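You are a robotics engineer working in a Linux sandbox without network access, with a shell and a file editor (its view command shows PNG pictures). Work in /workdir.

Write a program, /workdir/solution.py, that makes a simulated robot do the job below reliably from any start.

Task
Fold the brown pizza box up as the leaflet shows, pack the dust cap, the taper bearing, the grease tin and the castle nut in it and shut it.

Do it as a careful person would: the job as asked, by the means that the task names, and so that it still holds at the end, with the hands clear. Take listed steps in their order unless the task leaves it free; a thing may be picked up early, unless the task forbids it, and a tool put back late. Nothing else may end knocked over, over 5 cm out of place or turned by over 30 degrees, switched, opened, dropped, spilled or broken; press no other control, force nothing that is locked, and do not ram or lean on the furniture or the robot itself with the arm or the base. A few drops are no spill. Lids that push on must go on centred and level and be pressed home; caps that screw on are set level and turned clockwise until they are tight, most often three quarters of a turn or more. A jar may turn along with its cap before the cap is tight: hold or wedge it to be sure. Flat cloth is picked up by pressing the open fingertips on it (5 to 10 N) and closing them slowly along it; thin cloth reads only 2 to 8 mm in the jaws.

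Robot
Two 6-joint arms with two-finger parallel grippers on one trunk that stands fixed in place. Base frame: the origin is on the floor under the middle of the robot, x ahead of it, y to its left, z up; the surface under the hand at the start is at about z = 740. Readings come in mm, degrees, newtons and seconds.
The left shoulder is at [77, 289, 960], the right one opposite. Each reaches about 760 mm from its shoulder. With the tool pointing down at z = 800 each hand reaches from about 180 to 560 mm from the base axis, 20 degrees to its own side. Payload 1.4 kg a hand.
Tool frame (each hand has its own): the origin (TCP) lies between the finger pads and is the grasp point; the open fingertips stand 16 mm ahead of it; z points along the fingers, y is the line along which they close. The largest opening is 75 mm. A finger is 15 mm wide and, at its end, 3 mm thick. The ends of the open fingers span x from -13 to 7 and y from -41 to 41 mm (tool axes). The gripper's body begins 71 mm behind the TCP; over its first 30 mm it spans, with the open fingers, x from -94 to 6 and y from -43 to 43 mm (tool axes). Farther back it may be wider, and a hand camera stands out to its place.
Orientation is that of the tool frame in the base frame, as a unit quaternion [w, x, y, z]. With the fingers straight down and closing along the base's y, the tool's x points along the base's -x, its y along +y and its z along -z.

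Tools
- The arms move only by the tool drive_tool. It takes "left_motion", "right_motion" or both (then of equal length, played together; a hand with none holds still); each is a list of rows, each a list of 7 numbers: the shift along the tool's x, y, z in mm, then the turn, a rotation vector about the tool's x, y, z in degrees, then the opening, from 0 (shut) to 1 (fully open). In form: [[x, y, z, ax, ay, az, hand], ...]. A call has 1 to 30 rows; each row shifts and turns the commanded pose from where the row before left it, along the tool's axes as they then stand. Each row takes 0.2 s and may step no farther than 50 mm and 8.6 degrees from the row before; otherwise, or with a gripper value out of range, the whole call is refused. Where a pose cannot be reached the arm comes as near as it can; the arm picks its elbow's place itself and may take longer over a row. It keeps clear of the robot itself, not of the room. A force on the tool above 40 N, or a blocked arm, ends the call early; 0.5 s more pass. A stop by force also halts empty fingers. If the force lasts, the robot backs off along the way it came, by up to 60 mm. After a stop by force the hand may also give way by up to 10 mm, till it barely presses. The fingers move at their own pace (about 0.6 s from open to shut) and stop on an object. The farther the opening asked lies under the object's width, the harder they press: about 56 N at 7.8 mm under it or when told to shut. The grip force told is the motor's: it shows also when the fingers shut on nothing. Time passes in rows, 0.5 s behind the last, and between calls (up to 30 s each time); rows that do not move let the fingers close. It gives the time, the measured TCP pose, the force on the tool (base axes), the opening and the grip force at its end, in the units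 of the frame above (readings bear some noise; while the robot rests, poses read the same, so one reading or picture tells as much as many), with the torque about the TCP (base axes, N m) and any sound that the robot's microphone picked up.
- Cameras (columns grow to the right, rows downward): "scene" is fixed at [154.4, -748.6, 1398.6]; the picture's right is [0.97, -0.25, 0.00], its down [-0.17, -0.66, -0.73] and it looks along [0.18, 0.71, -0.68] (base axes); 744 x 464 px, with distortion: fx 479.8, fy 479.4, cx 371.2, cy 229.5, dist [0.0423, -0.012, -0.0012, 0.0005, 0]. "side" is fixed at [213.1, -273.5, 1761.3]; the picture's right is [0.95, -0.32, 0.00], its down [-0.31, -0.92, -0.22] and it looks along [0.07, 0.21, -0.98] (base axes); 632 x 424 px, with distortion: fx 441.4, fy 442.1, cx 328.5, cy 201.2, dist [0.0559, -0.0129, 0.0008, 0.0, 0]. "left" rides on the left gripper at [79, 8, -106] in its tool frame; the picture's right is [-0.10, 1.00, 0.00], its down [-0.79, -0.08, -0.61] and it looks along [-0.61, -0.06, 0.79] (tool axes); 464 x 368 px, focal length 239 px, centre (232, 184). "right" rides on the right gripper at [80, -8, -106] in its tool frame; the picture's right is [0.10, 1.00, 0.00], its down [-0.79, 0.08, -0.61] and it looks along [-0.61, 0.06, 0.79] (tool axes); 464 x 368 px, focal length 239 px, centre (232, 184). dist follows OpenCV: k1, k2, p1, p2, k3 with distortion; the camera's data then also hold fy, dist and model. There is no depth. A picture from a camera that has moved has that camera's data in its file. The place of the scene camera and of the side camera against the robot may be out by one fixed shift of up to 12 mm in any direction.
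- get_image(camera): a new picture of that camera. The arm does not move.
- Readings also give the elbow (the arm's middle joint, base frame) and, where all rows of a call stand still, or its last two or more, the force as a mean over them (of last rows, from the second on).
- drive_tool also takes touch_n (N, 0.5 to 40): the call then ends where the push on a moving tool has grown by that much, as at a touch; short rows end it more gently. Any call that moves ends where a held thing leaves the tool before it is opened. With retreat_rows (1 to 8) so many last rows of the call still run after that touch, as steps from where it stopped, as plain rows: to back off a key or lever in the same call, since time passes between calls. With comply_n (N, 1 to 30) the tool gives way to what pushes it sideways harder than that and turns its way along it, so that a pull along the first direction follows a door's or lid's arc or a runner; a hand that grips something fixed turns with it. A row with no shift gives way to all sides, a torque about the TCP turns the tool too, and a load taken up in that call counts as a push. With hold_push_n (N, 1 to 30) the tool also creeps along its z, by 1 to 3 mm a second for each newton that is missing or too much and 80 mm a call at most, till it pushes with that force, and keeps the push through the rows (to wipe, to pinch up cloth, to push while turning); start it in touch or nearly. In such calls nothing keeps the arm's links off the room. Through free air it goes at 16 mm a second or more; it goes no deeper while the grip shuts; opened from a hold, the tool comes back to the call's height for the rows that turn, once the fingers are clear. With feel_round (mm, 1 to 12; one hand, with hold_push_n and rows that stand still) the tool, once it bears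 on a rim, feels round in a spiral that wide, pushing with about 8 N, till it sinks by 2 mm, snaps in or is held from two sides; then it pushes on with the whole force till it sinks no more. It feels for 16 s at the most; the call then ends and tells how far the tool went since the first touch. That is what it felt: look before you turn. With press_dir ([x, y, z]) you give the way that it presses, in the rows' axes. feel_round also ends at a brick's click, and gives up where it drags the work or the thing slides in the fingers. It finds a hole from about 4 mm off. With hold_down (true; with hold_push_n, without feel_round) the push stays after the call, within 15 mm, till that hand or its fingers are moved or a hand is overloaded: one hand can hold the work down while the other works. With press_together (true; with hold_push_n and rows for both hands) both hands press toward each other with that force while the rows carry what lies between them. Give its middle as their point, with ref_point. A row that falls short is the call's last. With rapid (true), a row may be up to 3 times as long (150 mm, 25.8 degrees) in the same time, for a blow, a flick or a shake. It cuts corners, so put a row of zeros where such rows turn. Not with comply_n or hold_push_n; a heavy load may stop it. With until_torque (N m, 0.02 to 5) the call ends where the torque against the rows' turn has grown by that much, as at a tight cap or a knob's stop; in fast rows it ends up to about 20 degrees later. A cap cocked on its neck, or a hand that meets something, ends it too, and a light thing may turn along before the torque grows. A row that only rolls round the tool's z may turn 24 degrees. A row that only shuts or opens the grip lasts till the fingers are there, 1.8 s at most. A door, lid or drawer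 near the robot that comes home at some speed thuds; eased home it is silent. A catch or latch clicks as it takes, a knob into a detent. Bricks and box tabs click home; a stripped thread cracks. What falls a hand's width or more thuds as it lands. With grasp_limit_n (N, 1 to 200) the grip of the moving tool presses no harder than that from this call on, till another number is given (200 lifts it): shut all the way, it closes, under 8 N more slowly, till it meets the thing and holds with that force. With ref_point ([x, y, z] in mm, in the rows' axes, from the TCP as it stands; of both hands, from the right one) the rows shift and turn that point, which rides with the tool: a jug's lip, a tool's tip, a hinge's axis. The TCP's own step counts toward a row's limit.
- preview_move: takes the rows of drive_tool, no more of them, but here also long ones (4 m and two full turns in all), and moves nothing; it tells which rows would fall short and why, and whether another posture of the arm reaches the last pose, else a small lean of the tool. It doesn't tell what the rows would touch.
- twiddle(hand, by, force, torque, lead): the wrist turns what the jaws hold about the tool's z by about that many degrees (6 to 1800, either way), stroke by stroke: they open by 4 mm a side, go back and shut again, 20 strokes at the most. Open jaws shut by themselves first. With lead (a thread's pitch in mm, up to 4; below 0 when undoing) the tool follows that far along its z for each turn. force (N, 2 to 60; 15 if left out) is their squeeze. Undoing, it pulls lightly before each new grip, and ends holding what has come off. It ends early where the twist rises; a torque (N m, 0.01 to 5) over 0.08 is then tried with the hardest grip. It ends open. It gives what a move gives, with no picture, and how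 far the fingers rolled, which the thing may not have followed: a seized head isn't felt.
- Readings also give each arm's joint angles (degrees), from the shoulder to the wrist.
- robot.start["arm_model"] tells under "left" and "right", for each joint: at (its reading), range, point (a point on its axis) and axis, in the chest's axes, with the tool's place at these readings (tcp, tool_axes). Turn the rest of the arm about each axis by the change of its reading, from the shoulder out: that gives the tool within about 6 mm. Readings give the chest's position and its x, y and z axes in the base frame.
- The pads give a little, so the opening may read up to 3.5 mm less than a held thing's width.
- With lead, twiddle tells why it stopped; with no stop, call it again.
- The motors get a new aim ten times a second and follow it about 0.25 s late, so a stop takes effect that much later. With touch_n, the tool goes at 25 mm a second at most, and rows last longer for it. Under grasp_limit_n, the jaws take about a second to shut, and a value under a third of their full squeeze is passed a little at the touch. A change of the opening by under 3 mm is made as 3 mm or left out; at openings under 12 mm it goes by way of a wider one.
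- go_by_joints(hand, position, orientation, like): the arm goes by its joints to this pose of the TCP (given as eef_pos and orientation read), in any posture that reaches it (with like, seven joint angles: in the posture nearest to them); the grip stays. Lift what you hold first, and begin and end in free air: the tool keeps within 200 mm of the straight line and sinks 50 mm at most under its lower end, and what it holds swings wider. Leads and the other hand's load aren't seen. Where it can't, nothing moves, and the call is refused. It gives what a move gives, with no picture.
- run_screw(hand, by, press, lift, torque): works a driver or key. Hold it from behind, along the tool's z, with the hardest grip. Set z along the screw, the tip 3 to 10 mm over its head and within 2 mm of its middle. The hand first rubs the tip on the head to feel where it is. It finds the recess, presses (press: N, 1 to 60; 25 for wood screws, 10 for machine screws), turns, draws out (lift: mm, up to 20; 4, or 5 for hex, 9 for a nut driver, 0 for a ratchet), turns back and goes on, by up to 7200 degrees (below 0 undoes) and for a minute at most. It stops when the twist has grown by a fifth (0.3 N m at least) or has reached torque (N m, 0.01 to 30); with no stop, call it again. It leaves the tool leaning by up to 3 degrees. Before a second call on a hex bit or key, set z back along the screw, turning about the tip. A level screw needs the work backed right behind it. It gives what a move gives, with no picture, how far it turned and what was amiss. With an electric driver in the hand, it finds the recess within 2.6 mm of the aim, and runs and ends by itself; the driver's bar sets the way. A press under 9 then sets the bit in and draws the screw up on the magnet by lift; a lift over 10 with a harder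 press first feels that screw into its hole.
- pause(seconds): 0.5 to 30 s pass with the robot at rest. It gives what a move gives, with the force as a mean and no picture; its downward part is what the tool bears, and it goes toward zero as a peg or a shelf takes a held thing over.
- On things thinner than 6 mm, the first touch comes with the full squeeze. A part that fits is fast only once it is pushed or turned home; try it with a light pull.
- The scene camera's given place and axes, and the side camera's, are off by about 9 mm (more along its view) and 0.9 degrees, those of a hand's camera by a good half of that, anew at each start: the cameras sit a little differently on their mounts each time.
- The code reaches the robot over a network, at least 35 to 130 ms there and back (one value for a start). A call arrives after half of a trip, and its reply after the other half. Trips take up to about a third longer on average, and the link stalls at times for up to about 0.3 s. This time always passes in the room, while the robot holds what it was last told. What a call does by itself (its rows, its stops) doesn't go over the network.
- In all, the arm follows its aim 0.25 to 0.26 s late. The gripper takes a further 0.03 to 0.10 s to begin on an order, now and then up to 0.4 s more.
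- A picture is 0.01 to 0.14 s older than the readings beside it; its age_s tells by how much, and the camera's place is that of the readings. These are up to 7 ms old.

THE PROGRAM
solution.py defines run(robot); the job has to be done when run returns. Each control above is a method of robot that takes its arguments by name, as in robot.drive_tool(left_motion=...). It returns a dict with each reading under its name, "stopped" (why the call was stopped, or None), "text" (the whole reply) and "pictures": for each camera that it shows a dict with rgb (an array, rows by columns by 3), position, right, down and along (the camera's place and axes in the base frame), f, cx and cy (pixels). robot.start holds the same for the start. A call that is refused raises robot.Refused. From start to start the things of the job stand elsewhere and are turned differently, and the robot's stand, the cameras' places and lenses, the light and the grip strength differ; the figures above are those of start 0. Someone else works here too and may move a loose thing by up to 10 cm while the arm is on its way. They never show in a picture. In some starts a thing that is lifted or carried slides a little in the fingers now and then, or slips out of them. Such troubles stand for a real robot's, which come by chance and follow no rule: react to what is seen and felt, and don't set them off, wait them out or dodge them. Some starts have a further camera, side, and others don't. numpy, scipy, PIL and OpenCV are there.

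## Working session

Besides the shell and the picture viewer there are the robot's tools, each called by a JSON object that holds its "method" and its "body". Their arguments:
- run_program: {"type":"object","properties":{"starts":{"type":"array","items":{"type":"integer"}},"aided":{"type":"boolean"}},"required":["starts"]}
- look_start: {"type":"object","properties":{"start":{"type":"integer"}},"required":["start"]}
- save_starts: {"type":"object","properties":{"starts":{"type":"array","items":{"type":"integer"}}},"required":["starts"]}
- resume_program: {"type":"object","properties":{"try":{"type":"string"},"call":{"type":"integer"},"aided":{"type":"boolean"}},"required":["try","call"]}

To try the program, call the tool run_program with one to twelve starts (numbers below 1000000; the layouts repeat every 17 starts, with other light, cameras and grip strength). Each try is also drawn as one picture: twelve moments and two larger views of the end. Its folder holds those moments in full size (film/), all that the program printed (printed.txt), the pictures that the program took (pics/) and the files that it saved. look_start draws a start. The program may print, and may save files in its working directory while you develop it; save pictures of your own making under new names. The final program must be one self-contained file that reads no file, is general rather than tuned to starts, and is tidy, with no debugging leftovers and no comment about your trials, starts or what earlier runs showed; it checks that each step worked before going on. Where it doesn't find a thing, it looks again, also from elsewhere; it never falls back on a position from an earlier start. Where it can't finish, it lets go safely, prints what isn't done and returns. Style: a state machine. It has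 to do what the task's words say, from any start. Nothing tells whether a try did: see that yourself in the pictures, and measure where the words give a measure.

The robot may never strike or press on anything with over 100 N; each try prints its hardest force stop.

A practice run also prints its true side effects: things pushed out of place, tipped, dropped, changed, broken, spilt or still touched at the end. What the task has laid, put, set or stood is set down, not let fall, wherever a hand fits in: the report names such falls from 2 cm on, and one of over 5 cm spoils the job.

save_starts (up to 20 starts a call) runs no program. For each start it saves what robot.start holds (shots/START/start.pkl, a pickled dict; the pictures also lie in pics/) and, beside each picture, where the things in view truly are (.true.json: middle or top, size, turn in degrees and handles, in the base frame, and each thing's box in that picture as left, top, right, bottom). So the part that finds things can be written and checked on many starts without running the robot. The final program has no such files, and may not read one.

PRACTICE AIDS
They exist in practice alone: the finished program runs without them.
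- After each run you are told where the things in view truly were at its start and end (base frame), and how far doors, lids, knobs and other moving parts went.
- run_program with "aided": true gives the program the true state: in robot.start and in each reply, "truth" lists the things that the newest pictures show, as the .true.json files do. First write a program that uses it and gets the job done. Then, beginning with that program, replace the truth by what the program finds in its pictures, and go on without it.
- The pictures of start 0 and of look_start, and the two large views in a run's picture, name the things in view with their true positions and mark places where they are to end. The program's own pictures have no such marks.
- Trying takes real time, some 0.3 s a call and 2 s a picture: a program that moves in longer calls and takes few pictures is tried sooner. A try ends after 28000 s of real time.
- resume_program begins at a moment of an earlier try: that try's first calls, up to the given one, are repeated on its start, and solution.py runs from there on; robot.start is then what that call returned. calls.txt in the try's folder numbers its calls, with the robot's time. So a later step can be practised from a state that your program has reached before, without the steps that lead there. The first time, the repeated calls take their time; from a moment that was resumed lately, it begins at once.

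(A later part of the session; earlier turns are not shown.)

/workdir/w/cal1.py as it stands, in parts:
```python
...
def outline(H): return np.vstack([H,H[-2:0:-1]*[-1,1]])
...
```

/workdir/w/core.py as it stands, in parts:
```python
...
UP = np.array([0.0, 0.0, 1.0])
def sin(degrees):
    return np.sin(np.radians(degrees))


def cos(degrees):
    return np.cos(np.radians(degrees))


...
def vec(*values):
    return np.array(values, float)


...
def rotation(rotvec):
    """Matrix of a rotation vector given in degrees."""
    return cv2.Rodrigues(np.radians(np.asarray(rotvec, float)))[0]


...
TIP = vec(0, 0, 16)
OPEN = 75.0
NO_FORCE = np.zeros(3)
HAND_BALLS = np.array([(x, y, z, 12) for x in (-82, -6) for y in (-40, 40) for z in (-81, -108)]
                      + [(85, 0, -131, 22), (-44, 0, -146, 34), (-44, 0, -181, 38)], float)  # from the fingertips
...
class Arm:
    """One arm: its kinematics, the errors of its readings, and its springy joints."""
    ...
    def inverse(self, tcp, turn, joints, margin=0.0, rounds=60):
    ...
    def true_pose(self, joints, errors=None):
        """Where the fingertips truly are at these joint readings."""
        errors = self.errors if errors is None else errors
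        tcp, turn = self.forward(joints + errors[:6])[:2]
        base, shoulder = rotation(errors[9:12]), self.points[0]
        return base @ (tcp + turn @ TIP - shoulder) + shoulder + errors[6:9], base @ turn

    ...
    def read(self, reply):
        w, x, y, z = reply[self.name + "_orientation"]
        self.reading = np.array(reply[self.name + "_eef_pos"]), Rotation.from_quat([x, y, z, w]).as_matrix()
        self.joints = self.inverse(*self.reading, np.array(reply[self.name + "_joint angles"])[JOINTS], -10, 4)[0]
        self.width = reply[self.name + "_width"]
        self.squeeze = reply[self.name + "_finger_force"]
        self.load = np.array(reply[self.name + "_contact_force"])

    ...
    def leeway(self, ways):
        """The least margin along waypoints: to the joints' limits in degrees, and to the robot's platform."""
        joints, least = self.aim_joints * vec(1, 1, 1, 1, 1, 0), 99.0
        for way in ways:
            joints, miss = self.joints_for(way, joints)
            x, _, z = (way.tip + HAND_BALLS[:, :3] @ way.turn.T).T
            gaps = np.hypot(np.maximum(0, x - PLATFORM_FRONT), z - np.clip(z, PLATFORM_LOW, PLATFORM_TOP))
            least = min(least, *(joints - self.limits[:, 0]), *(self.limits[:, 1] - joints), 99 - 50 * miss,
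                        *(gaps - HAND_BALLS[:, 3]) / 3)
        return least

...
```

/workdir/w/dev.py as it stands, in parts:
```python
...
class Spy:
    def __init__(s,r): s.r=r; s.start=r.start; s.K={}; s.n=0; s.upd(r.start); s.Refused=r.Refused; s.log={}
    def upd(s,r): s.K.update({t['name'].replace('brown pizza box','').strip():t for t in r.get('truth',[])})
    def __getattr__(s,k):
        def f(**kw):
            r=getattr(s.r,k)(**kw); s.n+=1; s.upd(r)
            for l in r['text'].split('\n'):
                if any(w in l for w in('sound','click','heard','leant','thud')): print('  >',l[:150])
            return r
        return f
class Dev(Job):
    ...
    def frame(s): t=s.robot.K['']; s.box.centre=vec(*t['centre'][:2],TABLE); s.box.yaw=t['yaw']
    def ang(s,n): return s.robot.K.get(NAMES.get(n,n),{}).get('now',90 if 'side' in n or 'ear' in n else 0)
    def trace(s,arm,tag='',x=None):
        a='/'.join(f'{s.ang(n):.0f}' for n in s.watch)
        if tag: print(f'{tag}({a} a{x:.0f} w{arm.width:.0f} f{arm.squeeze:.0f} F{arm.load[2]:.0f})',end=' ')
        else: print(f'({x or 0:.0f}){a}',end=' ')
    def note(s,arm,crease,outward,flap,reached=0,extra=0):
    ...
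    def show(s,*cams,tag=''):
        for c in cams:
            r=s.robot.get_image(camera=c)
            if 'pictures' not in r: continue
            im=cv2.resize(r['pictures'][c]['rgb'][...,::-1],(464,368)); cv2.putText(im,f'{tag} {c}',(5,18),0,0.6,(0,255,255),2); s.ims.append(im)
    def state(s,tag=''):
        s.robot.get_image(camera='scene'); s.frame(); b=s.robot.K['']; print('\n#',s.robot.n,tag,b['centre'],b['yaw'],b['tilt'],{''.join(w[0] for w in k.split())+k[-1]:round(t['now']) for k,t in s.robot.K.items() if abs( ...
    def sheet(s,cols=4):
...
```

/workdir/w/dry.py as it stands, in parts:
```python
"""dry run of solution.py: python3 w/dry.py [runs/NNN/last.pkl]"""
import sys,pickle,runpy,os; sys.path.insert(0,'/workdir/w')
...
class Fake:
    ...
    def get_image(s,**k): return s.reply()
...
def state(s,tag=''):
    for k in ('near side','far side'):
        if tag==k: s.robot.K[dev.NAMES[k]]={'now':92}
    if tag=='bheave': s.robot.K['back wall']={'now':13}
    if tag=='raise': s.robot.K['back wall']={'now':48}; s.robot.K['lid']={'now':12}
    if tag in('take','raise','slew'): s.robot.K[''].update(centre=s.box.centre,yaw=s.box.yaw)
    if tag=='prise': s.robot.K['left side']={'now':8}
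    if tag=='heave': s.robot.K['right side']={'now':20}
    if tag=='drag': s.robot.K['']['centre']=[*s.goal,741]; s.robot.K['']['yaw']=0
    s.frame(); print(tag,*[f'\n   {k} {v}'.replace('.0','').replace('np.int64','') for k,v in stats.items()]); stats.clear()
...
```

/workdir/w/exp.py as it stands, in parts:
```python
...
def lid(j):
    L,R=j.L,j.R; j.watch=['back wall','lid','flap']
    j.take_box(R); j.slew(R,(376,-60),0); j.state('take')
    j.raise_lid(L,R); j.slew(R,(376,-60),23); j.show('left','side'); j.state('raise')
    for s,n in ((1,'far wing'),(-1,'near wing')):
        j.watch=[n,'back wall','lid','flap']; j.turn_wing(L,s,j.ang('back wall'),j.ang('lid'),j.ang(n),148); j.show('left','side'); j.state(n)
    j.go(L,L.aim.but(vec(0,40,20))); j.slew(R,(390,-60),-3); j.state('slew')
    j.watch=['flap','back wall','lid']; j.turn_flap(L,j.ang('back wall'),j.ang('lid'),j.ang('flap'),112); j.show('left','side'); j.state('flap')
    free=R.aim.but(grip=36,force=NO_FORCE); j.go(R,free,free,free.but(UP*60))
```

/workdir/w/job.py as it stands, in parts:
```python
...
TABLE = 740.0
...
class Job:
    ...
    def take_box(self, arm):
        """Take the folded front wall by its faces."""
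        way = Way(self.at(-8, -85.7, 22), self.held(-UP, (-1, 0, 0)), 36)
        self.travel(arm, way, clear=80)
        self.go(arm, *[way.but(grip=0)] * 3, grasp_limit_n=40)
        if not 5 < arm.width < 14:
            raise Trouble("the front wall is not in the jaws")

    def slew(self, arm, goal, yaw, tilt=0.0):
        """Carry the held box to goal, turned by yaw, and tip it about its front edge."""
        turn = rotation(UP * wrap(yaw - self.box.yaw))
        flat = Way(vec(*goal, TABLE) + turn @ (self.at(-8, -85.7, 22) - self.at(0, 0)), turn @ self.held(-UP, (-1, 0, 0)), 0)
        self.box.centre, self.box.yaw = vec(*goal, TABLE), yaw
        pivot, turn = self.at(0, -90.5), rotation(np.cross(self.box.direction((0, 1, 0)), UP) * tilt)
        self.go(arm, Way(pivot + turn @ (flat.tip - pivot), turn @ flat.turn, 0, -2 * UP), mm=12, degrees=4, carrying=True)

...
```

View /workdir/w/o.png

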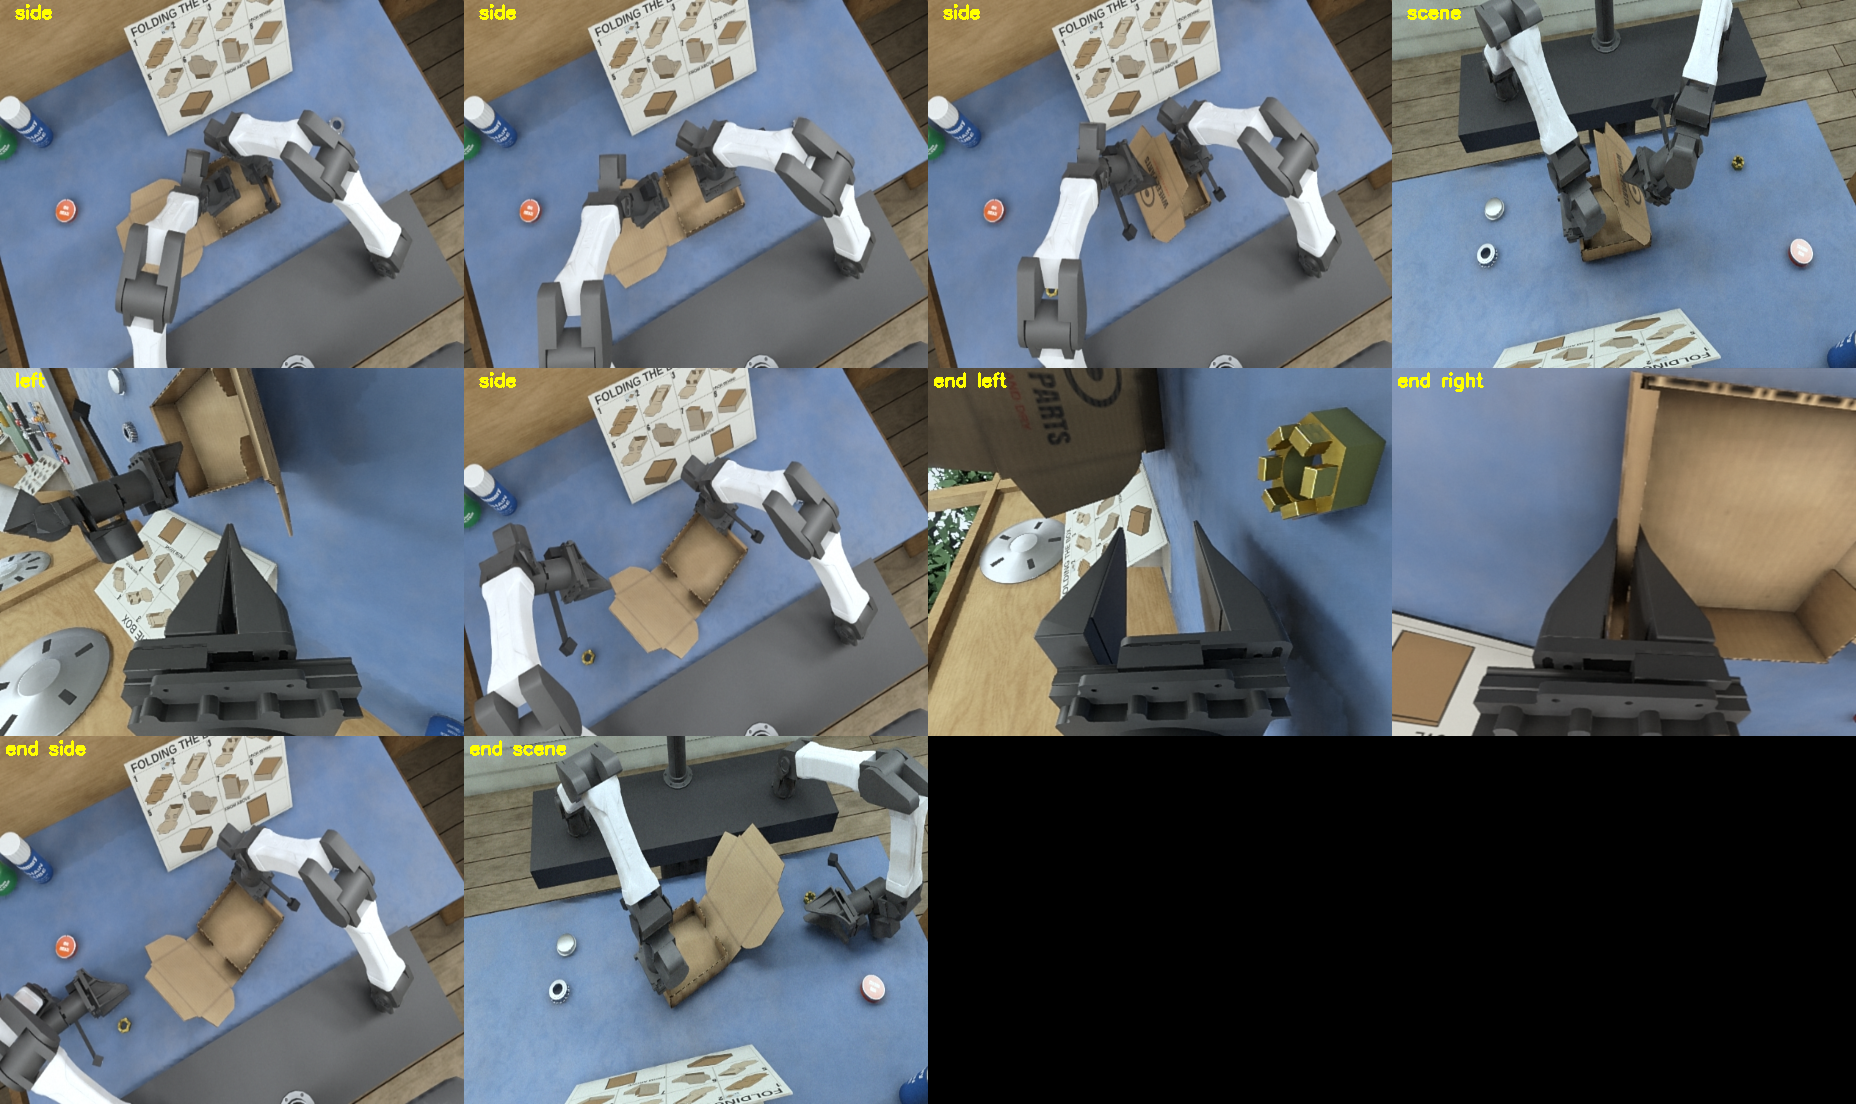

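```bash
cd /workdir; python3 - <<'EOF'
s=open('w/dev.py').read()
s=s.replace("    def ang(s,n): return s.robot.K","""    def ang(s,n):
        K=s.robot.K
        if n=='back wall' and 'pivot' in K.get('lid',{}):
            p=rotation(-UP*K['']['yaw'])@(np.array(K['lid']['pivot'])-K['']['centre']); return float(np.degrees(np.arctan2(p[2],p[1]-89)))
        return K""")
s=s.replace("if abs(t.get('now',0))>1.5})","if abs(t.get('now',0))>1.5},'bw',round(s.ang('back wall')))")
open('w/dev.py','w').write(s)
s=open('w/core.py').read()
s=s.replace("*(gaps - HAND_BALLS[:, 3]) / 3)","*(gaps - HAND_BALLS[:, 3]) / 3, *(z - HAND_BALLS[:, 3] - TABLE) / 1.5)")
s=s.replace("OPEN = 75.0\n","OPEN = 75.0\nTABLE = 740.0\n")
open('w/core.py','w').write(s)
s=open('w/exp.py').read()
s=s.replace("j.state('raise')\n","j.state('raise'); wings(j)\ndef wings(j):\n    L,R=j.L,j.R; R.aim.grip=0\n")
open('w/exp.py','w').write(s)
EOF
cat > solution.py <<'EOF'
import sys; sys.path.insert(0,'/workdir/w')
from exp import *
@wrap_run
def run(j):
    j.robot.get_image(camera='side'); j.state('go'); wings(j)
EOF
sed -n 194,200p runs/057_start7/calls.txt
```

```text
194 407.5 s drive_tool
195 407.6 s get_image
196 407.8 s get_image
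197 407.9 s get_image
198 410.9 s drive_tool
199 411.0 s get_image
200 411.1 s get_image
```

{"method": "resume_program", "body": {"try": "057_start7", "call": 197, "aided": true}}

```text
start 7: the program ran to its end; ended at 480 s after 39 calls; force stops 0; side effects: none; picture: runs/058_start7/film.png
truly, at the start (base frame, mm): brown pizza box middle [433.0, -53.0, 741.0], turned 0.0 degrees; dust cap middle [291.0, -372.0, 749.0], turned -15.0 degrees; brown pizza box inside top [433.0, -51.0, 743.0], turned 0.0 degrees; taper bearing middle [398.0, -391.0, 749.0], turned -2.0 degrees; grease tin middle [548.0, 400.0, 749.0], turned -127.0 degrees; castle nut middle [306.0, 323.0, 749.0], turned 110.0 degrees; brown pizza box left front ear middle [323.0, -167.0, 741.0], turned to -0.0 degrees (shut 90.0, open 0.0); brown pizza box wall top middle [433.0, -196.0, 741.0], turned to -0.0 degrees (shut 90.0, open 0.0); brown pizza box front wall middle [433.0, -168.0, 741.0], turned to -0.0 degrees (shut 90.0, open 0.0); brown pizza box inner wall middle [432.0, -225.0, 741.0], turned to -0.0 degrees (shut 90.0, open 0.0); brown pizza box left side middle [323.0, -52.0, 741.0], turned to 0.0 degrees (shut 90.0, open 0.0); brown pizza box left back ear middle [324.0, 62.0, 741.0], turned to 0.0 degrees (shut 90.0, open 0.0); brown pizza box right front ear middle [542.0, -168.0, 741.0], turned to -0.0 degrees (shut 90.0, open 0.0); brown pizza box left lid wing middle [335.0, 175.0, 741.0], turned to 0.0 degrees (shut 90.0, open 0.0); brown pizza box back wall middle [434.0, 62.0, 741.0], turned to -0.0 degrees (shut 90.0, open 0.0); brown pizza box right side middle [543.0, -53.0, 741.0], turned to 0.0 degrees (shut 90.0, open 0.0)
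truly, at the end (base frame, mm): brown pizza box middle [391.0, -61.0, 741.0], turned 0.0 degrees; dust cap middle [291.0, -372.0, 749.0], turned -15.0 degrees; brown pizza box inside top [391.0, -59.0, 743.0], turned 0.0 degrees; taper bearing middle [398.0, -391.0, 749.0], turned -2.0 degrees; grease tin middle [548.0, 400.0, 749.0], turned -127.0 degrees; castle nut middle [306.0, 323.0, 749.0], turned 110.0 degrees; brown pizza box wall top middle [391.0, -147.0, 792.0], turned to 92.8 degrees (shut 90.0, open 0.0); brown pizza box front wall middle [391.0, -150.0, 767.0], turned to 89.5 degrees (shut 90.0, open 0.0); brown pizza box inner wall middle [391.0, -143.0, 767.0], turned to 86.4 degrees (shut 90.0, open 0.0); brown pizza box left front ear middle [336.0, -147.0, 767.0], turned to 89.6 degrees (shut 90.0, open 0.0); brown pizza box lid flap middle [390.0, 225.0, 879.0], turned to -1.4 degrees (shut 90.0, open 0.0); brown pizza box left side middle [307.0, -61.0, 767.0], turned to 90.1 degrees (shut 90.0, open 0.0); brown pizza box right side middle [475.0, -60.0, 767.0], turned to 90.1 degrees (shut 90.0, open 0.0); brown pizza box lid middle [390.0, 141.0, 816.0], turned to 9.9 degrees (shut 90.0, open 0.0); brown pizza box right lid wing middle [472.0, 132.0, 833.0], turned to 83.8 degrees (shut 90.0, open 0.0); brown pizza box left lid wing middle [291.0, 143.0, 818.0], turned to 0.1 degrees (shut 90.0, open 0.0)
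truly, parts that move: brown pizza box left front ear turns from 90 (shut) to 0 (open) degrees: -0 at the start, -0 to 90.1 on the way, 89.6 at the end; brown pizza box wall top turns from 90 (shut) to 0 (open) degrees: -0 at the start, -0 to 98.2 on the way, 92.8 at the end; brown pizza box front wall turns from 90 (shut) to 0 (open) degrees: -0 at the start, -0 to 90.5 on the way, 89.5 at the end; brown pizza box inner wall turns from 90 (shut) to 0 (open) degrees: -0 at the start, -0 to 103.5 on the way, 86.4 at the end; brown pizza box left side turns from 90 (shut) to 0 (open) degrees: 0 at the start, 0 to 90.3 on the way, 90.1 at the end; brown pizza box left back ear turns from 90 (shut) to 0 (open) degrees: 0 at the start, 0 to 88 on the way, 87.9 at the end; brown pizza box right front ear turns from 90 (shut) to 0 (open) degrees: -0 at the start, -0 to 90.1 on the way, 89.6 at the end; brown pizza box left lid wing turns from 90 (shut) to 0 (open) degrees: 0 at the start, 0 to 0.1 on the way, 0.1 at the end

# 2 go [377.0, -60.0, 742.0] 22.0 0 {'wtp': 94, 'fwl': 90, 'iwl': 86, 'lfer': 90, 'rfer': 90, 'lse': 90, 'rse': 90, 'ld': 13} bw 39
grip((133, 28, 10, -1), 0)(1/40/12/1 a12 w2 f54 F-0) peak(145/39/12/-9 a0 w2 f54 F-1) 
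# 12 far wing [376.0, -59.0, 741.0] 23.0 0 {'wtp': 94, 'fwl': 90, 'iwl': 87, 'lfer': 90, 'rfer': 90, 'lse': 90, 'rlwg': 84, 'rse': 90, 'ld': 10} bw 41
grip((133, 28, 10, -1), 0)(0/41/10/-1 a12 w0 f35 F1) peak(0/41/10/-1 a0 w0 f35 F0) 
# 21 near wing [376.0, -59.0, 741.0] 23.0 0 {'wtp': 94, 'fwl': 90, 'iwl': 87, 'lfer': 90, 'rfer': 90, 'lse': 90, 'rlwg': 84, 'rse': 90, 'ld': 10} bw 41

# 24 slew [390.0, -61.0, 741.0] 0.0 0 {'wtp': 94, 'fwl': 90, 'iwl': 86, 'lfer': 90, 'rfer': 90, 'lse': 90, 'rlwg': 84, 'rse': 90, 'ld': 10, 'lber': 88, 'rber': 89} bw 48
grip((-10, 20, 70, -1), 0)(-1/37/10 a12 w0 f33 F1) peak(-1/28/10 a0 w0 f33 F1) 
# 33 flap [391.0, -61.0, 741.0] 0.0 0 {'wtp': 94, 'fwl': 90, 'iwl': 86, 'lfer': 90, 'rfer': 90, 'lse': 90, 'rlwg': 84, 'rse': 90, 'ld': 10, 'lber': 88, 'rber': 89} bw 28

# 39 end [391.0, -61.0, 741.0] 0.0 0 {'wtp': 93, 'fwl': 90, 'iwl': 86, 'lfer': 90, 'rfer': 90, 'lse': 90, 'rlwg': 84, 'rse': 90, 'ld': 10, 'lber': 88, 'rber': 89} bw 28
```

```bash
cd /workdir
cat runs/058_start7/calls.txt | sed -n 196,240p | tr '\n' ';'; ls runs/058_start7/film
```

```text
196 407.8 s get_image;197 407.9 s get_image;198 408.0 s get_image;199 408.1 s get_image;200 411.1 s drive_tool;201 412.5 s drive_tool;202 415.1 s drive_tool;203 421.8 s drive_tool;204 423.6 s drive_tool;205 428.2 s pause;206 433.0 s drive_tool;207 433.1 s get_image;208 433.2 s get_image;209 433.4 s get_image;210 436.5 s drive_tool;211 437.9 s drive_tool;212 440.5 s drive_tool;213 444.8 s drive_tool;214 449.4 s pause;215 454.2 s drive_tool;216 454.3 s get_image;217 454.4 s get_image;218 454.5 s get_image;219 455.6 s drive_tool;220 457.6 s drive_tool;221 457.7 s get_image;222 461.4 s drive_tool;223 462.9 s drive_tool;224 465.5 s drive_tool;225 469.7 s drive_tool;226 474.4 s pause;227 477.6 s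 drive_tool;228 477.7 s get_image;229 477.8 s get_image;230 477.9 s get_image;231 479.4 s drive_tool;232 479.4 s get_image;233 479.6 s get_image;234 479.7 s get_image;235 479.8 s get_image;236 479.9 s get_image;00_323s.png
01_340s.png
02_378s.png
03_401s.png
04_408s.png
05_408s.png
06_433s.png
07_455s.png
08_458s.png
09_478s.png
10_480s.png
11_480s.png
```

View /workdir/w/o.png

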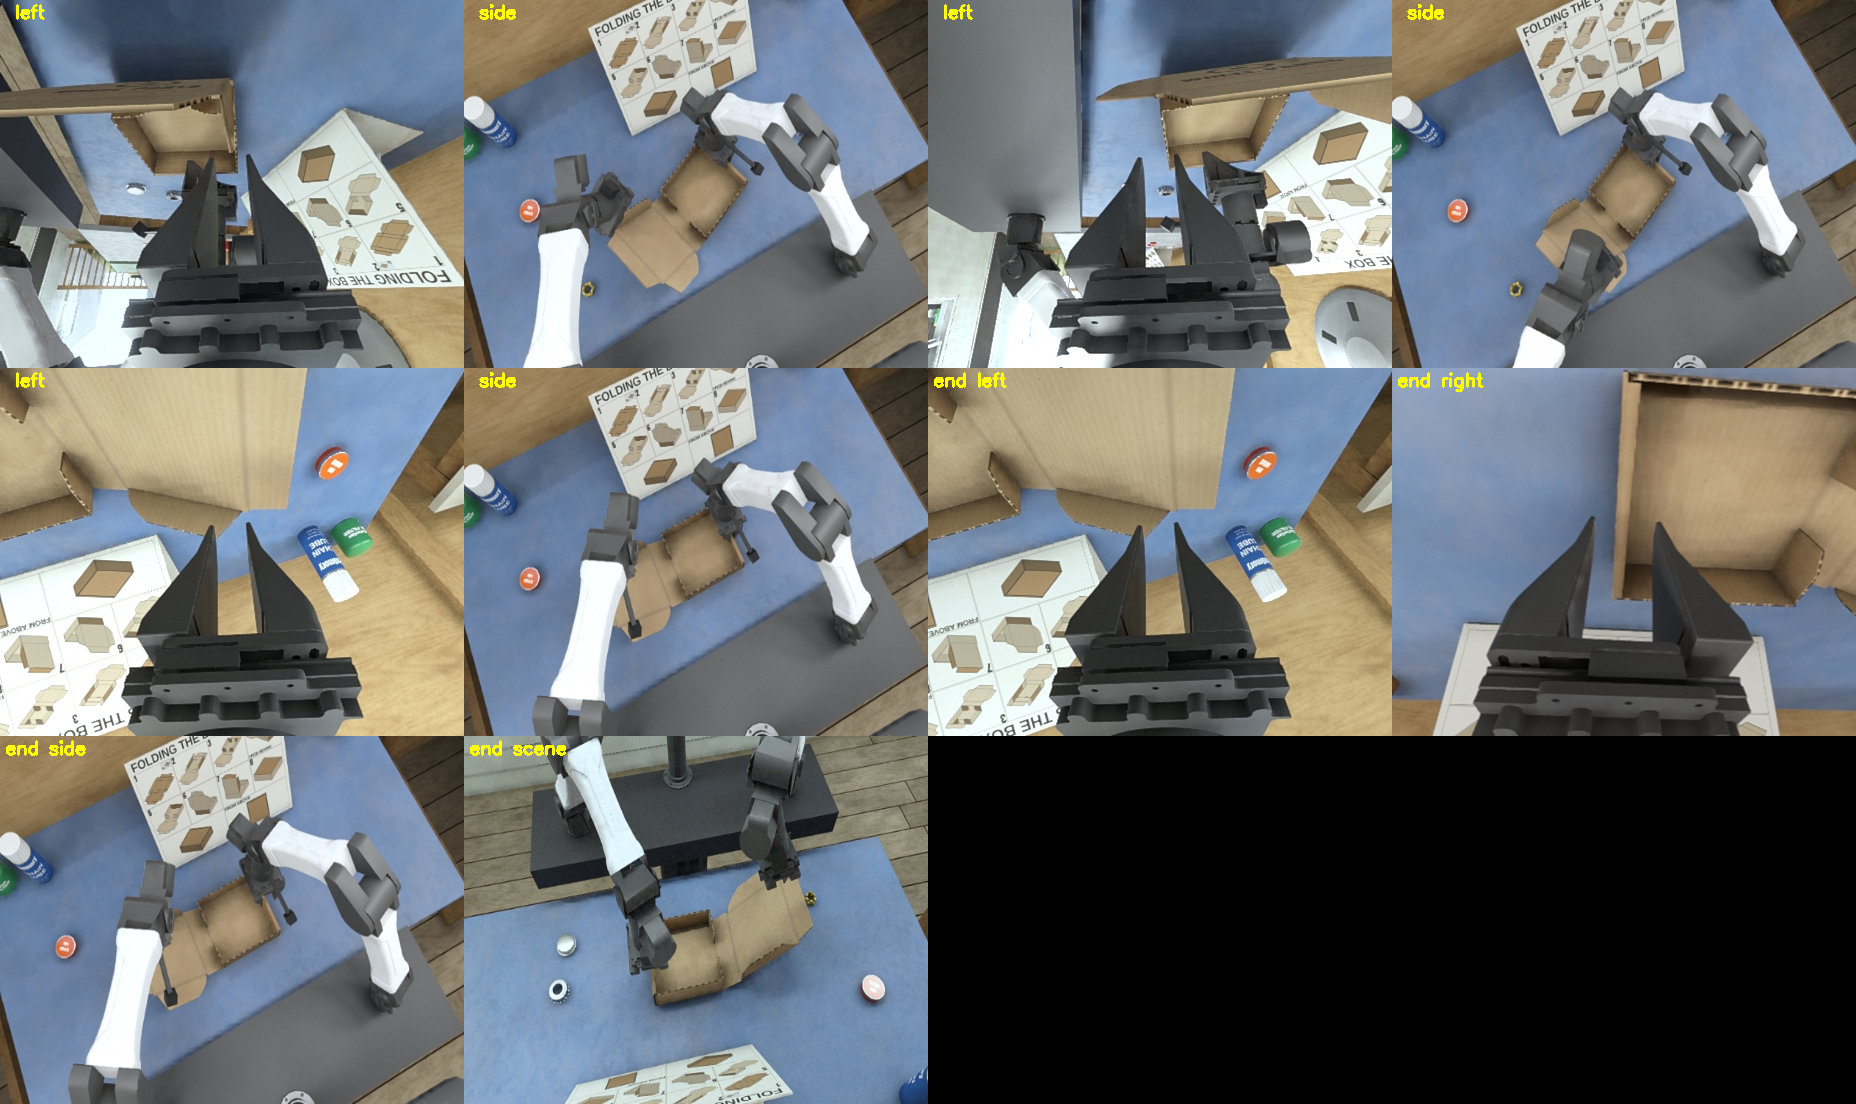

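```bash
cd /workdir; cat w/cal4.py w/cal3.py w/cal1.py w/tips.py | cut -c1-260; ls runs/058_start7/pics | tail -22 | tr '\n' ' '; cat $(ls runs/058_start7/pics/*left.json | tail -1)
```

```text
from cal1 import *
V=pickle.load(open('w/cal3.pkl','rb')); o=np.array([433.2,-52.7,740])
for h in ('left','right'):
    ch=Chain(D['start'],h); W=[(d,r) for d,r in V if d['h']==h and r[2].sum()>125 and r[5]>0.02]
    print(h,'fk-read',np.abs([np.r_[ch.fk(d['q'])[0]-d['read'][0],np.degrees(rlog(ch.fk(d['q'])[1]@d['read'][1].T))] for d,r in W]).max(0))
    M=[]
    for d,r in W:
        c,R=cam(d['pic']); p,T=d['read']; M.append(np.r_[T.T@(c-p),np.degrees(rlog(T.T@R))])
    print(' mount',np.mean(M,0).round(2).tolist(),np.std(M,0).round(2).tolist()); m=np.mean(M,0)
    def grav(q):
        p,R,Pt,A=ch.fk(q,True); ms=[(1.5,(Pt[1]+Pt[2])/2,1),(1.0,(Pt[2]+Pt[3])/2,2),(0.45,Pt[4],3),(0.4,Pt[5],4),(0.7,p+R@[-44,0,-80],5)]
        return np.array([sum(A[i]@np.cross(x-Pt[i],[0,0,-9.8*w])/1000 for w,x,j in ms if j>=i) for i in range(6)])
    G=[grav(d['q']) for d,r in W]
    for name,mask in [('off+mount',[1]*12+[0]*30),('+sag',[1]*18+[0]*24),('+base',[1]*24+[0]*18),('+gain',[1]*18+[0]*6+[1]*6+[0]*12),('+backlash',[1]*18+[0]*12+[1]*6+[0]*6),('+signG',[1]*18+[0]*18+[1]*6),('all',[1]*42)]:
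        mask=np.array(mask,bool)
        def res(y,raw=False):
            x=np.zeros(42);x[mask]=y; E=[]
            for k,((d,r),g) in enumerate(zip(W,G)):
                i=[j for j,e in enumerate(D['data']) if np.allclose(e['q'],d['q'])][0]
                sg=np.sign(d['q']-D['data'][i-1]['q'])
                p,T=ch.fk(d['q']+x[:6]+x[12:18]*g+x[24:30]*(d['q']-ch.q0)/50+x[30:36]*sg+x[36:42]*np.tanh(g/0.05))
                B=rv(np.radians(x[21:24])); p=B@(p-ch.pt[0])+ch.pt[0]+x[18:21]; T=B@T
                c=p+T@(m[:3]+x[6:9]); R=T@rv(np.radians(x[9:12]))@rv(np.radians(m[3:]))
                tip=p+T@[0,0,16]; tip2=r[0]+o+r[1]@R.T@(tip-c)
                E.append(np.r_[tip2-tip,np.degrees(rlog(r[1]@R.T))*3])
            E=np.array(E)
            return E if raw else np.r_[E.ravel(),y*0.15]
        s=least_squares(res,np.zeros(mask.sum()),loss='soft_l1'); E=res(s.x,True)
        print(name,'rms',np.sqrt((E**2).mean(0))/[1,1,1,3,3,3]); print('    ',s.x.round(2).tolist())
from cal1 import *
out=pickle.load(open('w/cal1.pkl','rb'))
H=np.array([(0,-195),(30,-195),(32,-198),(60,-198),(62,-195),(78,-195),(81,-147),(81,-140),(85.5,-140),(87,-145),(123,-145),(133,-125),(133,-86),(135,-86),(135,86),(133,86),(133,125),(123,145),(87,145),(80,143),(88,146),(96.2,153.5),(110.8,171.7),(122.6,194.5)
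def sil(P,N,c):
    P=P.copy(); P[:,2]=np.where(((c-P)*N).sum(1)>0,0,3); return P
P,N,I=samples(H,4); o=np.array([433.2,-52.7,740])
V=[]
for d,f in out:
    r=fit(d['pic'],f[0],f[1],sil(P,N,f[0]),N,(6,4,3,3,2)); V.append((d,r))
pickle.dump(V,open('w/cal3.pkl','wb'))
import sys; sys.path.insert(0,'/workdir/w')
import pickle,cv2,numpy as np
from kin import *
from scipy.optimize import least_squares
from scipy.ndimage import map_coordinates as mc
np.set_printoptions(precision=1,suppress=True,linewidth=200)
D=pickle.load(open('runs/003_start7/cal.pkl','rb'))
HALF=np.array([(0,-197.5),(30,-197.5),(32,-200.5),(60,-200.5),(62,-197.5),(76,-197.5),(79.5,-147),(80,-140),(84,-140),(86,-144),(122,-144),(132,-127),(132.5,-86),(135,-86),(135,86),(132.5,86),(132,127),(122,144),(86,144),(79.5,147),(95,155),(110,172),(122,196)
def outline(H): return np.vstack([H,H[-2:0:-1]*[-1,1]])
def samples(H,step=4):
    O=outline(H);P=[];N=[];I=[]
    for i,(a,b) in enumerate(zip(O,np.roll(O,-1,0))):
        L=np.linalg.norm(b-a)
        if L<9: continue
        t=(b-a)/L
        for s in np.arange(3,L-2.9,step): P.append([*(a+t*s),3]);N.append([t[1],-t[0],0]);I.append((i,s/L))
    return np.array(P),np.array(N),np.array(I)
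def cam(p): return np.array(p['position']),np.array([p['right'],p['down'],p['along']]).T
def prj(p,c,R,P):
    d=(P-c)@R; return d[...,:2]/np.maximum(d[...,2:],1)*p['f']+[p['cx'],p['cy']]
def brown(rgb):
    x=rgb.astype(np.float32)+4; return cv2.GaussianBlur((x[...,0]-x[...,2])/(x[...,0]+x[...,2]),(0,0),0.7)
def match(p,B,c,R,P,N,w):
    a=prj(p,c,R,P); t=prj(p,c,R,P+np.cross([0,0,1],N))-a; t/=np.linalg.norm(t,axis=1)[:,None]
    n=np.c_[t[:,1],-t[:,0]]; n*=np.sign(((prj(p,c,R,P+N)-a)*n).sum(1))[:,None]
    s=np.arange(-w-3,w+3.01,0.25); X=a[:,None]+s[None,:,None]*n[:,None]
    v=mc(B,[X[...,1],X[...,0]],order=1,cval=np.nan)
    g=np.nan_to_num(v[:,8:-16]-v[:,16:-8],nan=-1); k=g.argmax(1); r=np.arange(len(P))
    ok=(v[r,k]>0.08)&(v[r,k+24]<-0.1)&(((P-c)@R)[:,2]>30)
    return ok,a+s[k+12][:,None]*n,n
def fit(p,c,R,P,N,ws=(30,20,10,5,3,3)):
    B=brown(p['rgb'])
    for w in ws:
        ok,m,n=match(p,B,c,R,P,N,w)
        if ok.sum()<30: return None
        f=lambda x: np.r_[((prj(p,c+x[:3],rv(x[3:]/200)@R,P[ok])-m[ok])*n[ok]).sum(1),x*0.03]
        r=least_squares(f,np.zeros(6),loss='cauchy',f_scale=w/6); c=c+r.x[:3];R=rv(r.x[3:]/200)@R
    return c,R,ok,m,n,np.median(np.abs(r.fun))
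if __name__=='__main__':
    P,N,I=samples(HALF); o=np.array([433.2,-52.7,740]); out=[];ims=[]
    for d in D['data']:
        p=d['pic'];c,R=cam(p); f=fit(p,c-o,R,P,N)
        if f is None: print('none');continue
        c2,R2,ok,m,n,e=f; tp,tR=d['read']; tip=tp+tR@[0,0,16]; tip2=c2+o+R2@R.T@(tip-c)
        print(d['h'],ok.sum(),round(e,2),'dcam',c2+o-c,'rot',np.degrees(rlog(R2@R.T)),'dtip',tip2-tip,d['q'])
        out.append((d,f))
        im=cv2.resize(p['rgb'][...,::-1],None,fx=2,fy=2,interpolation=cv2.INTER_CUBIC)
        for a in prj(p,c2,R2,P): cv2.circle(im,(int(a[0]*2+.5),int(a[1]*2+.5)),1,(0,0,255),-1)
        ims.append(im)
    pickle.dump(out,open('w/cal1.pkl','wb'))
    cv2.imwrite('w/o.png',np.vstack([np.hstack(ims[0:2]),np.hstack(ims[30:32])]))
import sys; sys.path.insert(0,'w')
from cal1 import *
def tips(rgb,guess):
    x=rgb.astype(np.float32).max(2); out=[]
    for g in guess:
        c0,r0=int(g[0])-35,int(g[1])-30
        W=cv2.resize(x[r0:r0+70,c0:c0+70],None,fx=4,fy=4,interpolation=cv2.INTER_CUBIC)
        lo,hi=np.percentile(W,4),np.median(W[:80]); m=(W<lo*0.45+hi*0.55).astype(np.uint8)
        n,L,st,_=cv2.connectedComponentsWithStats(m); k=max((i for i in range(1,n) if st[i,1]+st[i,3]==280),key=lambda i:st[i,4],default=None)
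        if k is None or st[k,1]==0: return None
        t=st[k,1]; cols=np.nonzero(L[t+5]==k)[0]
        out.append([c0+(cols.mean()+.5)/4-.5,r0+t/4-.5])
    return np.array(out)
def solve(p,tp,T,w,rgb):
    c,R=cam(p); c=T.T@(c-tp); R=T.T@R; X=np.array([[5.5,-w/2-1.3,16],[5.5,w/2+1.3,16]])
    m=tips(rgb,prj(p,c,R,X))
    if m is None: return None
    s=least_squares(lambda x:(prj(p,c+x,R,X)-m).ravel(),np.zeros(3)); return np.r_[s.x,np.abs(s.fun).max()]
A=[]
for s in range(17):
    d=pickle.load(open(f'shots/{s}/start.pkl','rb'))
    r=[solve(d['pictures'][h],np.array(d[h+'_eef_pos']),quat(d[h+'_orientation']),d[h+'_width'],d['pictures'][h]['rgb']) for h in ('left','right')]
    print(s,*r); A+=[x for x in r if x is not None and x[3]<2]
print(np.mean(A,0),np.std(A,0))
for h in ('left','right'):
    print(h,[solve(d['pic'],*d['read'],d['width'],d['pic']['rgb']) for d in D['data'] if d['h']==h and d['width']>70])
260_side.json 260_side.png 261_scene.json 261_scene.png 264_scene.json 264_scene.png 271_left.json 271_left.png 272_side.json 272_side.png 273_scene.json 273_scene.png 275_left.json 275_left.png 276_right.json 276_right.png 277_side.json 277_side.png 278_scene.json 278_scene.png 279_scene.json 279_scene.png {"position": [275.3, 156.1, 1039.2], "right": [0.0788, 0.9559, 0.2828], "down": [0.5828, -0.2743, 0.7649], "along": [0.8088, 0.1045, -0.5787], "f": 238.9, "cx": 232.0, "cy": 184.0, "age_s": 0.106}
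```

```bash
cd /workdir; cat > w/shape.py <<'EOF'
from core import *

# ----------------------------------------------------------------- the box
# Box frame: u runs across, away from the robot; v towards the lid; w up from the table.

CARD = 3.0


def halves(*points):
    """An outline that is the same on both sides of the middle line."""
    return [*points, *[(-u, v) for u, v in points[::-1]]]


def net():
    """The panels of the blank: name, parent, a point on the crease, the way the panel points from it, its outline."""
    panels = [("base", None, (0, 0), (0, 0), halves((85.5, -89), (85.5, 89))),
              ("front", "base", (0, -89), (0, -1), halves((85.5, -89), (85.5, -140))),
              ("top", "front", (0, -140), (0, -1), halves((81, -140), (81, -146.5))),
              ("inner", "top", (0, -146.5), (0, -1), halves((81, -146.5), (78, -195), (62, -195), (60, -198), (32, -198), (30, -195))),
              ("back", "base", (0, 89), (0, 1), halves((84, 89), (84, 140))),
              ("lid", "back", (0, 140), (0, 1), halves((79.5, 140), (79.5, 308))),
              ("flap", "lid", (0, 308), (0, 1), halves((75, 308), (63, 352)))]
    for s, side in ((-1, "near"), (1, "far")):
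        flipped = lambda points, end=1: [(s * u, end * v) for u, v in points]
        panels.append((side, "base", (85.5 * s, 0), (s, 0), flipped([(85.5, -86), (135, -86), (135, 86), (85.5, 86)])))
        ear = [(87, 86), (133, 86), (133, 125), (123, 145), (87, 145)]
        for end, name in ((-1, "front"), (1, "back")):
            panels.append((f"{side} {name} ear", side, (0, 86 * end), (0, end), flipped(ear, end)))
        wing = [(79.5, 143), (88, 146), (96.2, 153.5), (110.8, 171.7), (122.6, 194.5), (122.6, 286), (79.5, 302.7)]
        panels.append((f"{side} wing", "lid", (79.5 * s, 0), (s, 0), flipped(wing)))
    return panels


NET = net()
PANELS = [panel[0] for panel in NET]


class Box:
    """Where the box lies, and how far each crease is bent."""

    def __init__(self, centre, yaw, flip=1):
        self.centre, self.yaw, self.flip = vec(*centre[:2], TABLE), yaw, flip
        self.angles = dict.fromkeys(PANELS[1:], 0.0)

    def basis(self):
        return rotation(UP * self.yaw) * vec(1, self.flip, 1)

    def direction(self, d):
        return self.basis() @ np.array(d, float)

    def point(self, p):
        return self.centre + self.direction(p)

    def frames(self):
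        """For each panel the matrix and shift that carry points of the flat blank's middle plane into the room."""
        frames = {"base": (self.basis(), self.centre + UP * CARD / 2)}
        for name, parent, crease, outward, _ in NET[1:]:
            turn, shift = frames[parent]
            fold, crease = rotation(vec(outward[1], -outward[0], 0) * self.angles[name]), vec(*crease, 0)
            frames[name] = turn @ fold, shift + turn @ (crease - fold @ crease)
        return frames
EOF
cat > w/ov.py <<'EOF'
"""overlay helpers"""
import sys,json,glob; sys.path.insert(0,'/workdir/w')
from shape import *
import pickle
np.set_printoptions(precision=1,suppress=True,linewidth=200)
ST,CAL=pickle.load(open('/workdir/w/cal7.pkl','rb'))
def camof(p): return np.array(p['position']),np.array([p['right'],p['down'],p['along']]).T
def nominal(st,h):
    a=Arm(st,h); c,R=camof(st['pictures'][h]); p,T=a.reading; return T.T@(c-p),T.T@R
def truecam(h,p):
    a=Arm(ST,h); a.errors=np.array(CAL[h][:12]); m,M=nominal(ST,h); c,R=camof(p); U,_,V=np.linalg.svd(R@M.T); T=U@V; tcp=c-T@m
    q=a.inverse(tcp,T,a.joints*vec(1,1,1,1,1,0),-10)[0]; tip,T2=a.true_pose(q); x=np.array(CAL[h][12:])
    return tip-T2@TIP+T2@(m+x[:3]),T2@rotation(x[3:])@M,q
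def draw(im,box,c,R,f=238.9,cx=232,cy=184,k=2,col=(0,0,255)):
    F=box.frames()
    for name,_,_,_,poly in NET:
        P=np.c_[poly,np.zeros(len(poly))]@F[name][0].T+F[name][1]
        for a,b in zip(P,np.roll(P,-1,0)):
            d=(np.linspace(a,b,24)-c)@R; d=d[d[:,2]>15]
            for x in (d[:,:2]/d[:,2:]*f+[cx,cy]+.5)*k-.5:
                if abs(x).max()<3000: cv2.circle(im,(int(round(x[0])),int(round(x[1]))),1,col,-1)
    return im
EOF
cat > /tmp/s.py <<'EOF'
import sys; sys.path.insert(0,'/workdir/w')
from ov import *
print(CAL)
fs=sorted(glob.glob('/workdir/runs/058_start7/pics/*left.png'))[-4:-1]; print(fs); ims=[]
for f,(c0,yaw,bw) in zip(fs,(((376,-59),23,41),((376,-59),23,41),((391,-61),0,28))):
    p=json.load(open(f[:-3]+'json')); b=Box(c0,yaw)
    b.angles.update({k:89 for k in PANELS[1:8] if k not in('back','lid','flap')}|{k:89 for k in PANELS if 'ear' in k}|{'near':90,'far':90,'back':bw,'lid':10,'far wing':84})
    c,R,q=truecam('left',p); print(q)
    ims.append(draw(cv2.resize(cv2.imread(f),None,fx=2,fy=2)[:460],b,c,R))
cv2.imwrite('/workdir/w/o.png',np.vstack(ims))
EOF
python3 /tmp/s.py
```

```text
{'left': array([  0.1,   1. ,  -0.3,  -2.8,   1.6,  -2.2, -14. ,  -3.7,   0.5,   0.2,  -1. ,  -0.1,   4.1,   1.1, -10.9,   0.3,  -0. ,  -0.6]), 'right': array([  0.2,   1. ,   0.2,  -6.8,   0.4,  -1.7, -25.6,   1. ,   3.2,  -0. ,  -1.1,   0.2,  -4.6,  -2.1,  -2. ,  -0.3,   0.1,  -0.2])}
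['/workdir/runs/058_start7/pics/250_left.png', '/workdir/runs/058_start7/pics/259_left.png', '/workdir/runs/058_start7/pics/271_left.png']
[ 15.2   7.8 104.9  52.2  65.9 -43.6]
[ 44.1 -20.2 130.3  45.3  77.6 -20.1]
[ 28.7  17.3  89.2  65.7 110.9  25.8]
```

View /workdir/w/o.png

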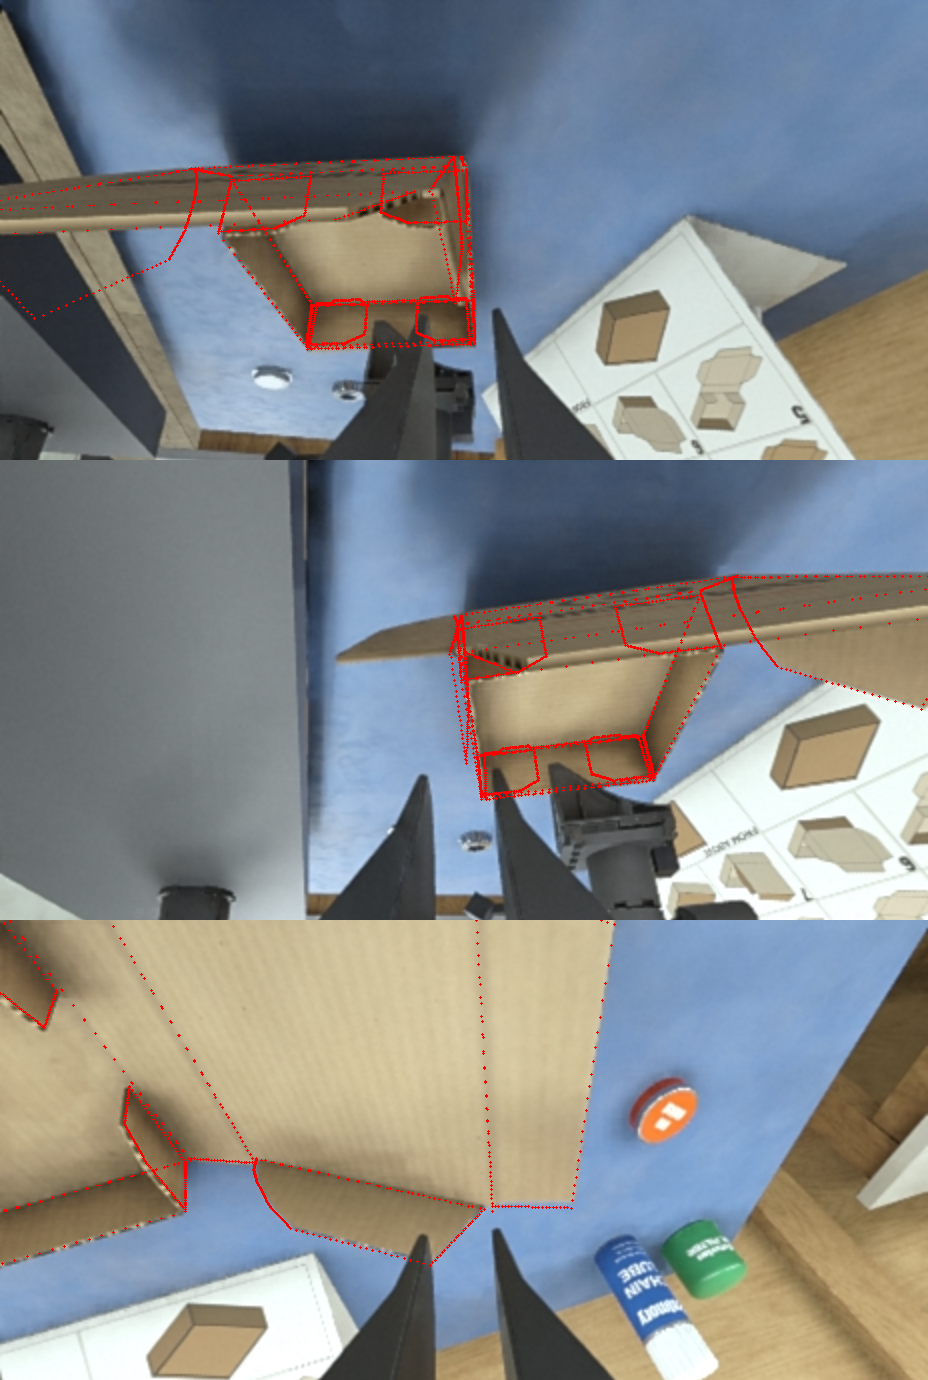

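```bash
cd /workdir; python3 - <<'EOF'
s=open('w/dev.py').read()
s=s.replace("90 if 'side' in n or 'ear' in n else 0","90 if n.endswith((' side',' ear')) else 0")
s=s.replace("""    def upd(s,r): s.K.update({t['name'].replace('brown pizza box','').strip():t for t in r.get('truth',[])})""",
"""    def upd(s,r):
        new={t['name'].replace('brown pizza box','').strip():t for t in r.get('truth',[])}; s.K.update(new)
        if '' in new:
            b=new['']; loc=lambda p:rotation(-UP*b['yaw'])@(np.array(p)-b['centre'])
            lid=s.K.get('lid',{}).get('now',0); x=vec(51+168*cos(lid),168*sin(lid))
            if 'pivot' in new.get('lid flap',{}): p=loc(new['lid flap']['pivot']); s.wall=float(np.degrees(np.arctan2(p[2],p[1]-89)-np.arctan2(x[1],x[0])))
            elif 'pivot' in new.get('lid',{}): p=loc(new['lid']['pivot']); s.wall=float(np.degrees(np.arctan2(p[2],p[1]-89)))
            elif 'back wall' in new: s.wall=new['back wall']['now']""")
a=s.index("        if n=='back wall' and"); b=s.index("        return K.get")
s=s[:a]+"        if n=='back wall': return s.robot.wall\n"+s[b:]
s=s.replace("s.K={}; s.n=0;","s.K={}; s.n=0; s.wall=0;")
s=s.replace("s.robot.get_image(camera='scene'); s.frame()","[s.robot.get_image(camera=c) for c in('side','scene')]; s.frame()")
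open('w/dev.py','w').write(s)
s=open('w/dry.py').read()
s=s.replace("s.robot.K['back wall']={'now':48}","s.robot.wall=40")
open('w/dry.py','w').write(s)
s=open('w/exp.py').read()
s=s.replace("        j.watch=[n,'back wall'","        if j.ang(n)>70: continue\n        j.watch=[n,'back wall'")
open('w/exp.py','w').write(s)
EOF
python3 w/dry.py runs/057_start7/last.pkl | cut -c1-200
```

```text
go

ERR Trouble('the left hand cannot reach [367. 275. 878.] [-26.  52.  91.  90.  17. -50.]') [('run', 5), ('wings', 49), ('turn_wing', 269), ('twist', 242), ('travel', 58), ('go', 50), ('move', 35), ('m
end 
   left {'margin': [2, (4), [367, 275, 850]], 'elbow': 90, 'plat': [64, [367, 275, 822]], 'table': [47, [367, 275, 822]]}
```

```bash
cd /workdir; cat > solution.py <<'EOF'
import sys; sys.path.insert(0,'/workdir/w')
from exp import *
@wrap_run
def run(j):
    if 'Fake' in str(j.robot.r): j.take_box(j.R); j.slew(j.R,(376,-60),23); j.state('raise')
    j.show('left'); j.state('go'); wings(j)
EOF
python3 w/dry.py runs/058_start7/last.pkl | cut -c1-200
```

```text
raise 
   right {'margin': [26, (4), [383, -147, 820]], 'elbow': 82, 'plat': [108, [383, -147, 762]], 'table': [91, [402, -142, 762]]}
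go
grip((133, 28, 0, -1), 0) 12 near wing 
   left {'margin': [12, (3), [195, 91, 879]], 'elbow': 86, 'plat': [3, [199, 86, 884]], 'table': [166, [195, 91, 879]], 'hands': [169, [357, 163, 975]]}
slew 
   left {'margin': [36, (3), [218, 126, 941]], 'elbow': 137, 'plat': [79, [218, 126, 941]], 'table': [228, [218, 126, 941]], 'hands': [253, [218, 126, 941]]} 
   right {'margin': [34, (4), [399, -142, 762]], 'elbow': 83, 'plat': [103, [378, -145, 762]], 'table': [91, [378, -145, 762]], 'hands': [273, [399, -142, 762]]}
grip((-10, 20, 70, -1), 0) 12 flap 
   left {'margin': [23, (4), [414, 202, 863]], 'elbow': 86, 'plat': [100, [218, 146, 962]], 'table': [128, [414, 202, 863]], 'hands': [110, [414, 202, 863]]}
end 
   right {'margin': [27, (4), [378, -145, 822]], 'elbow': 87, 'plat': [103, [378, -145, 762]], 'table': [91, [378, -145, 762]], 'hands': [205, [378, -145, 822]]}
```

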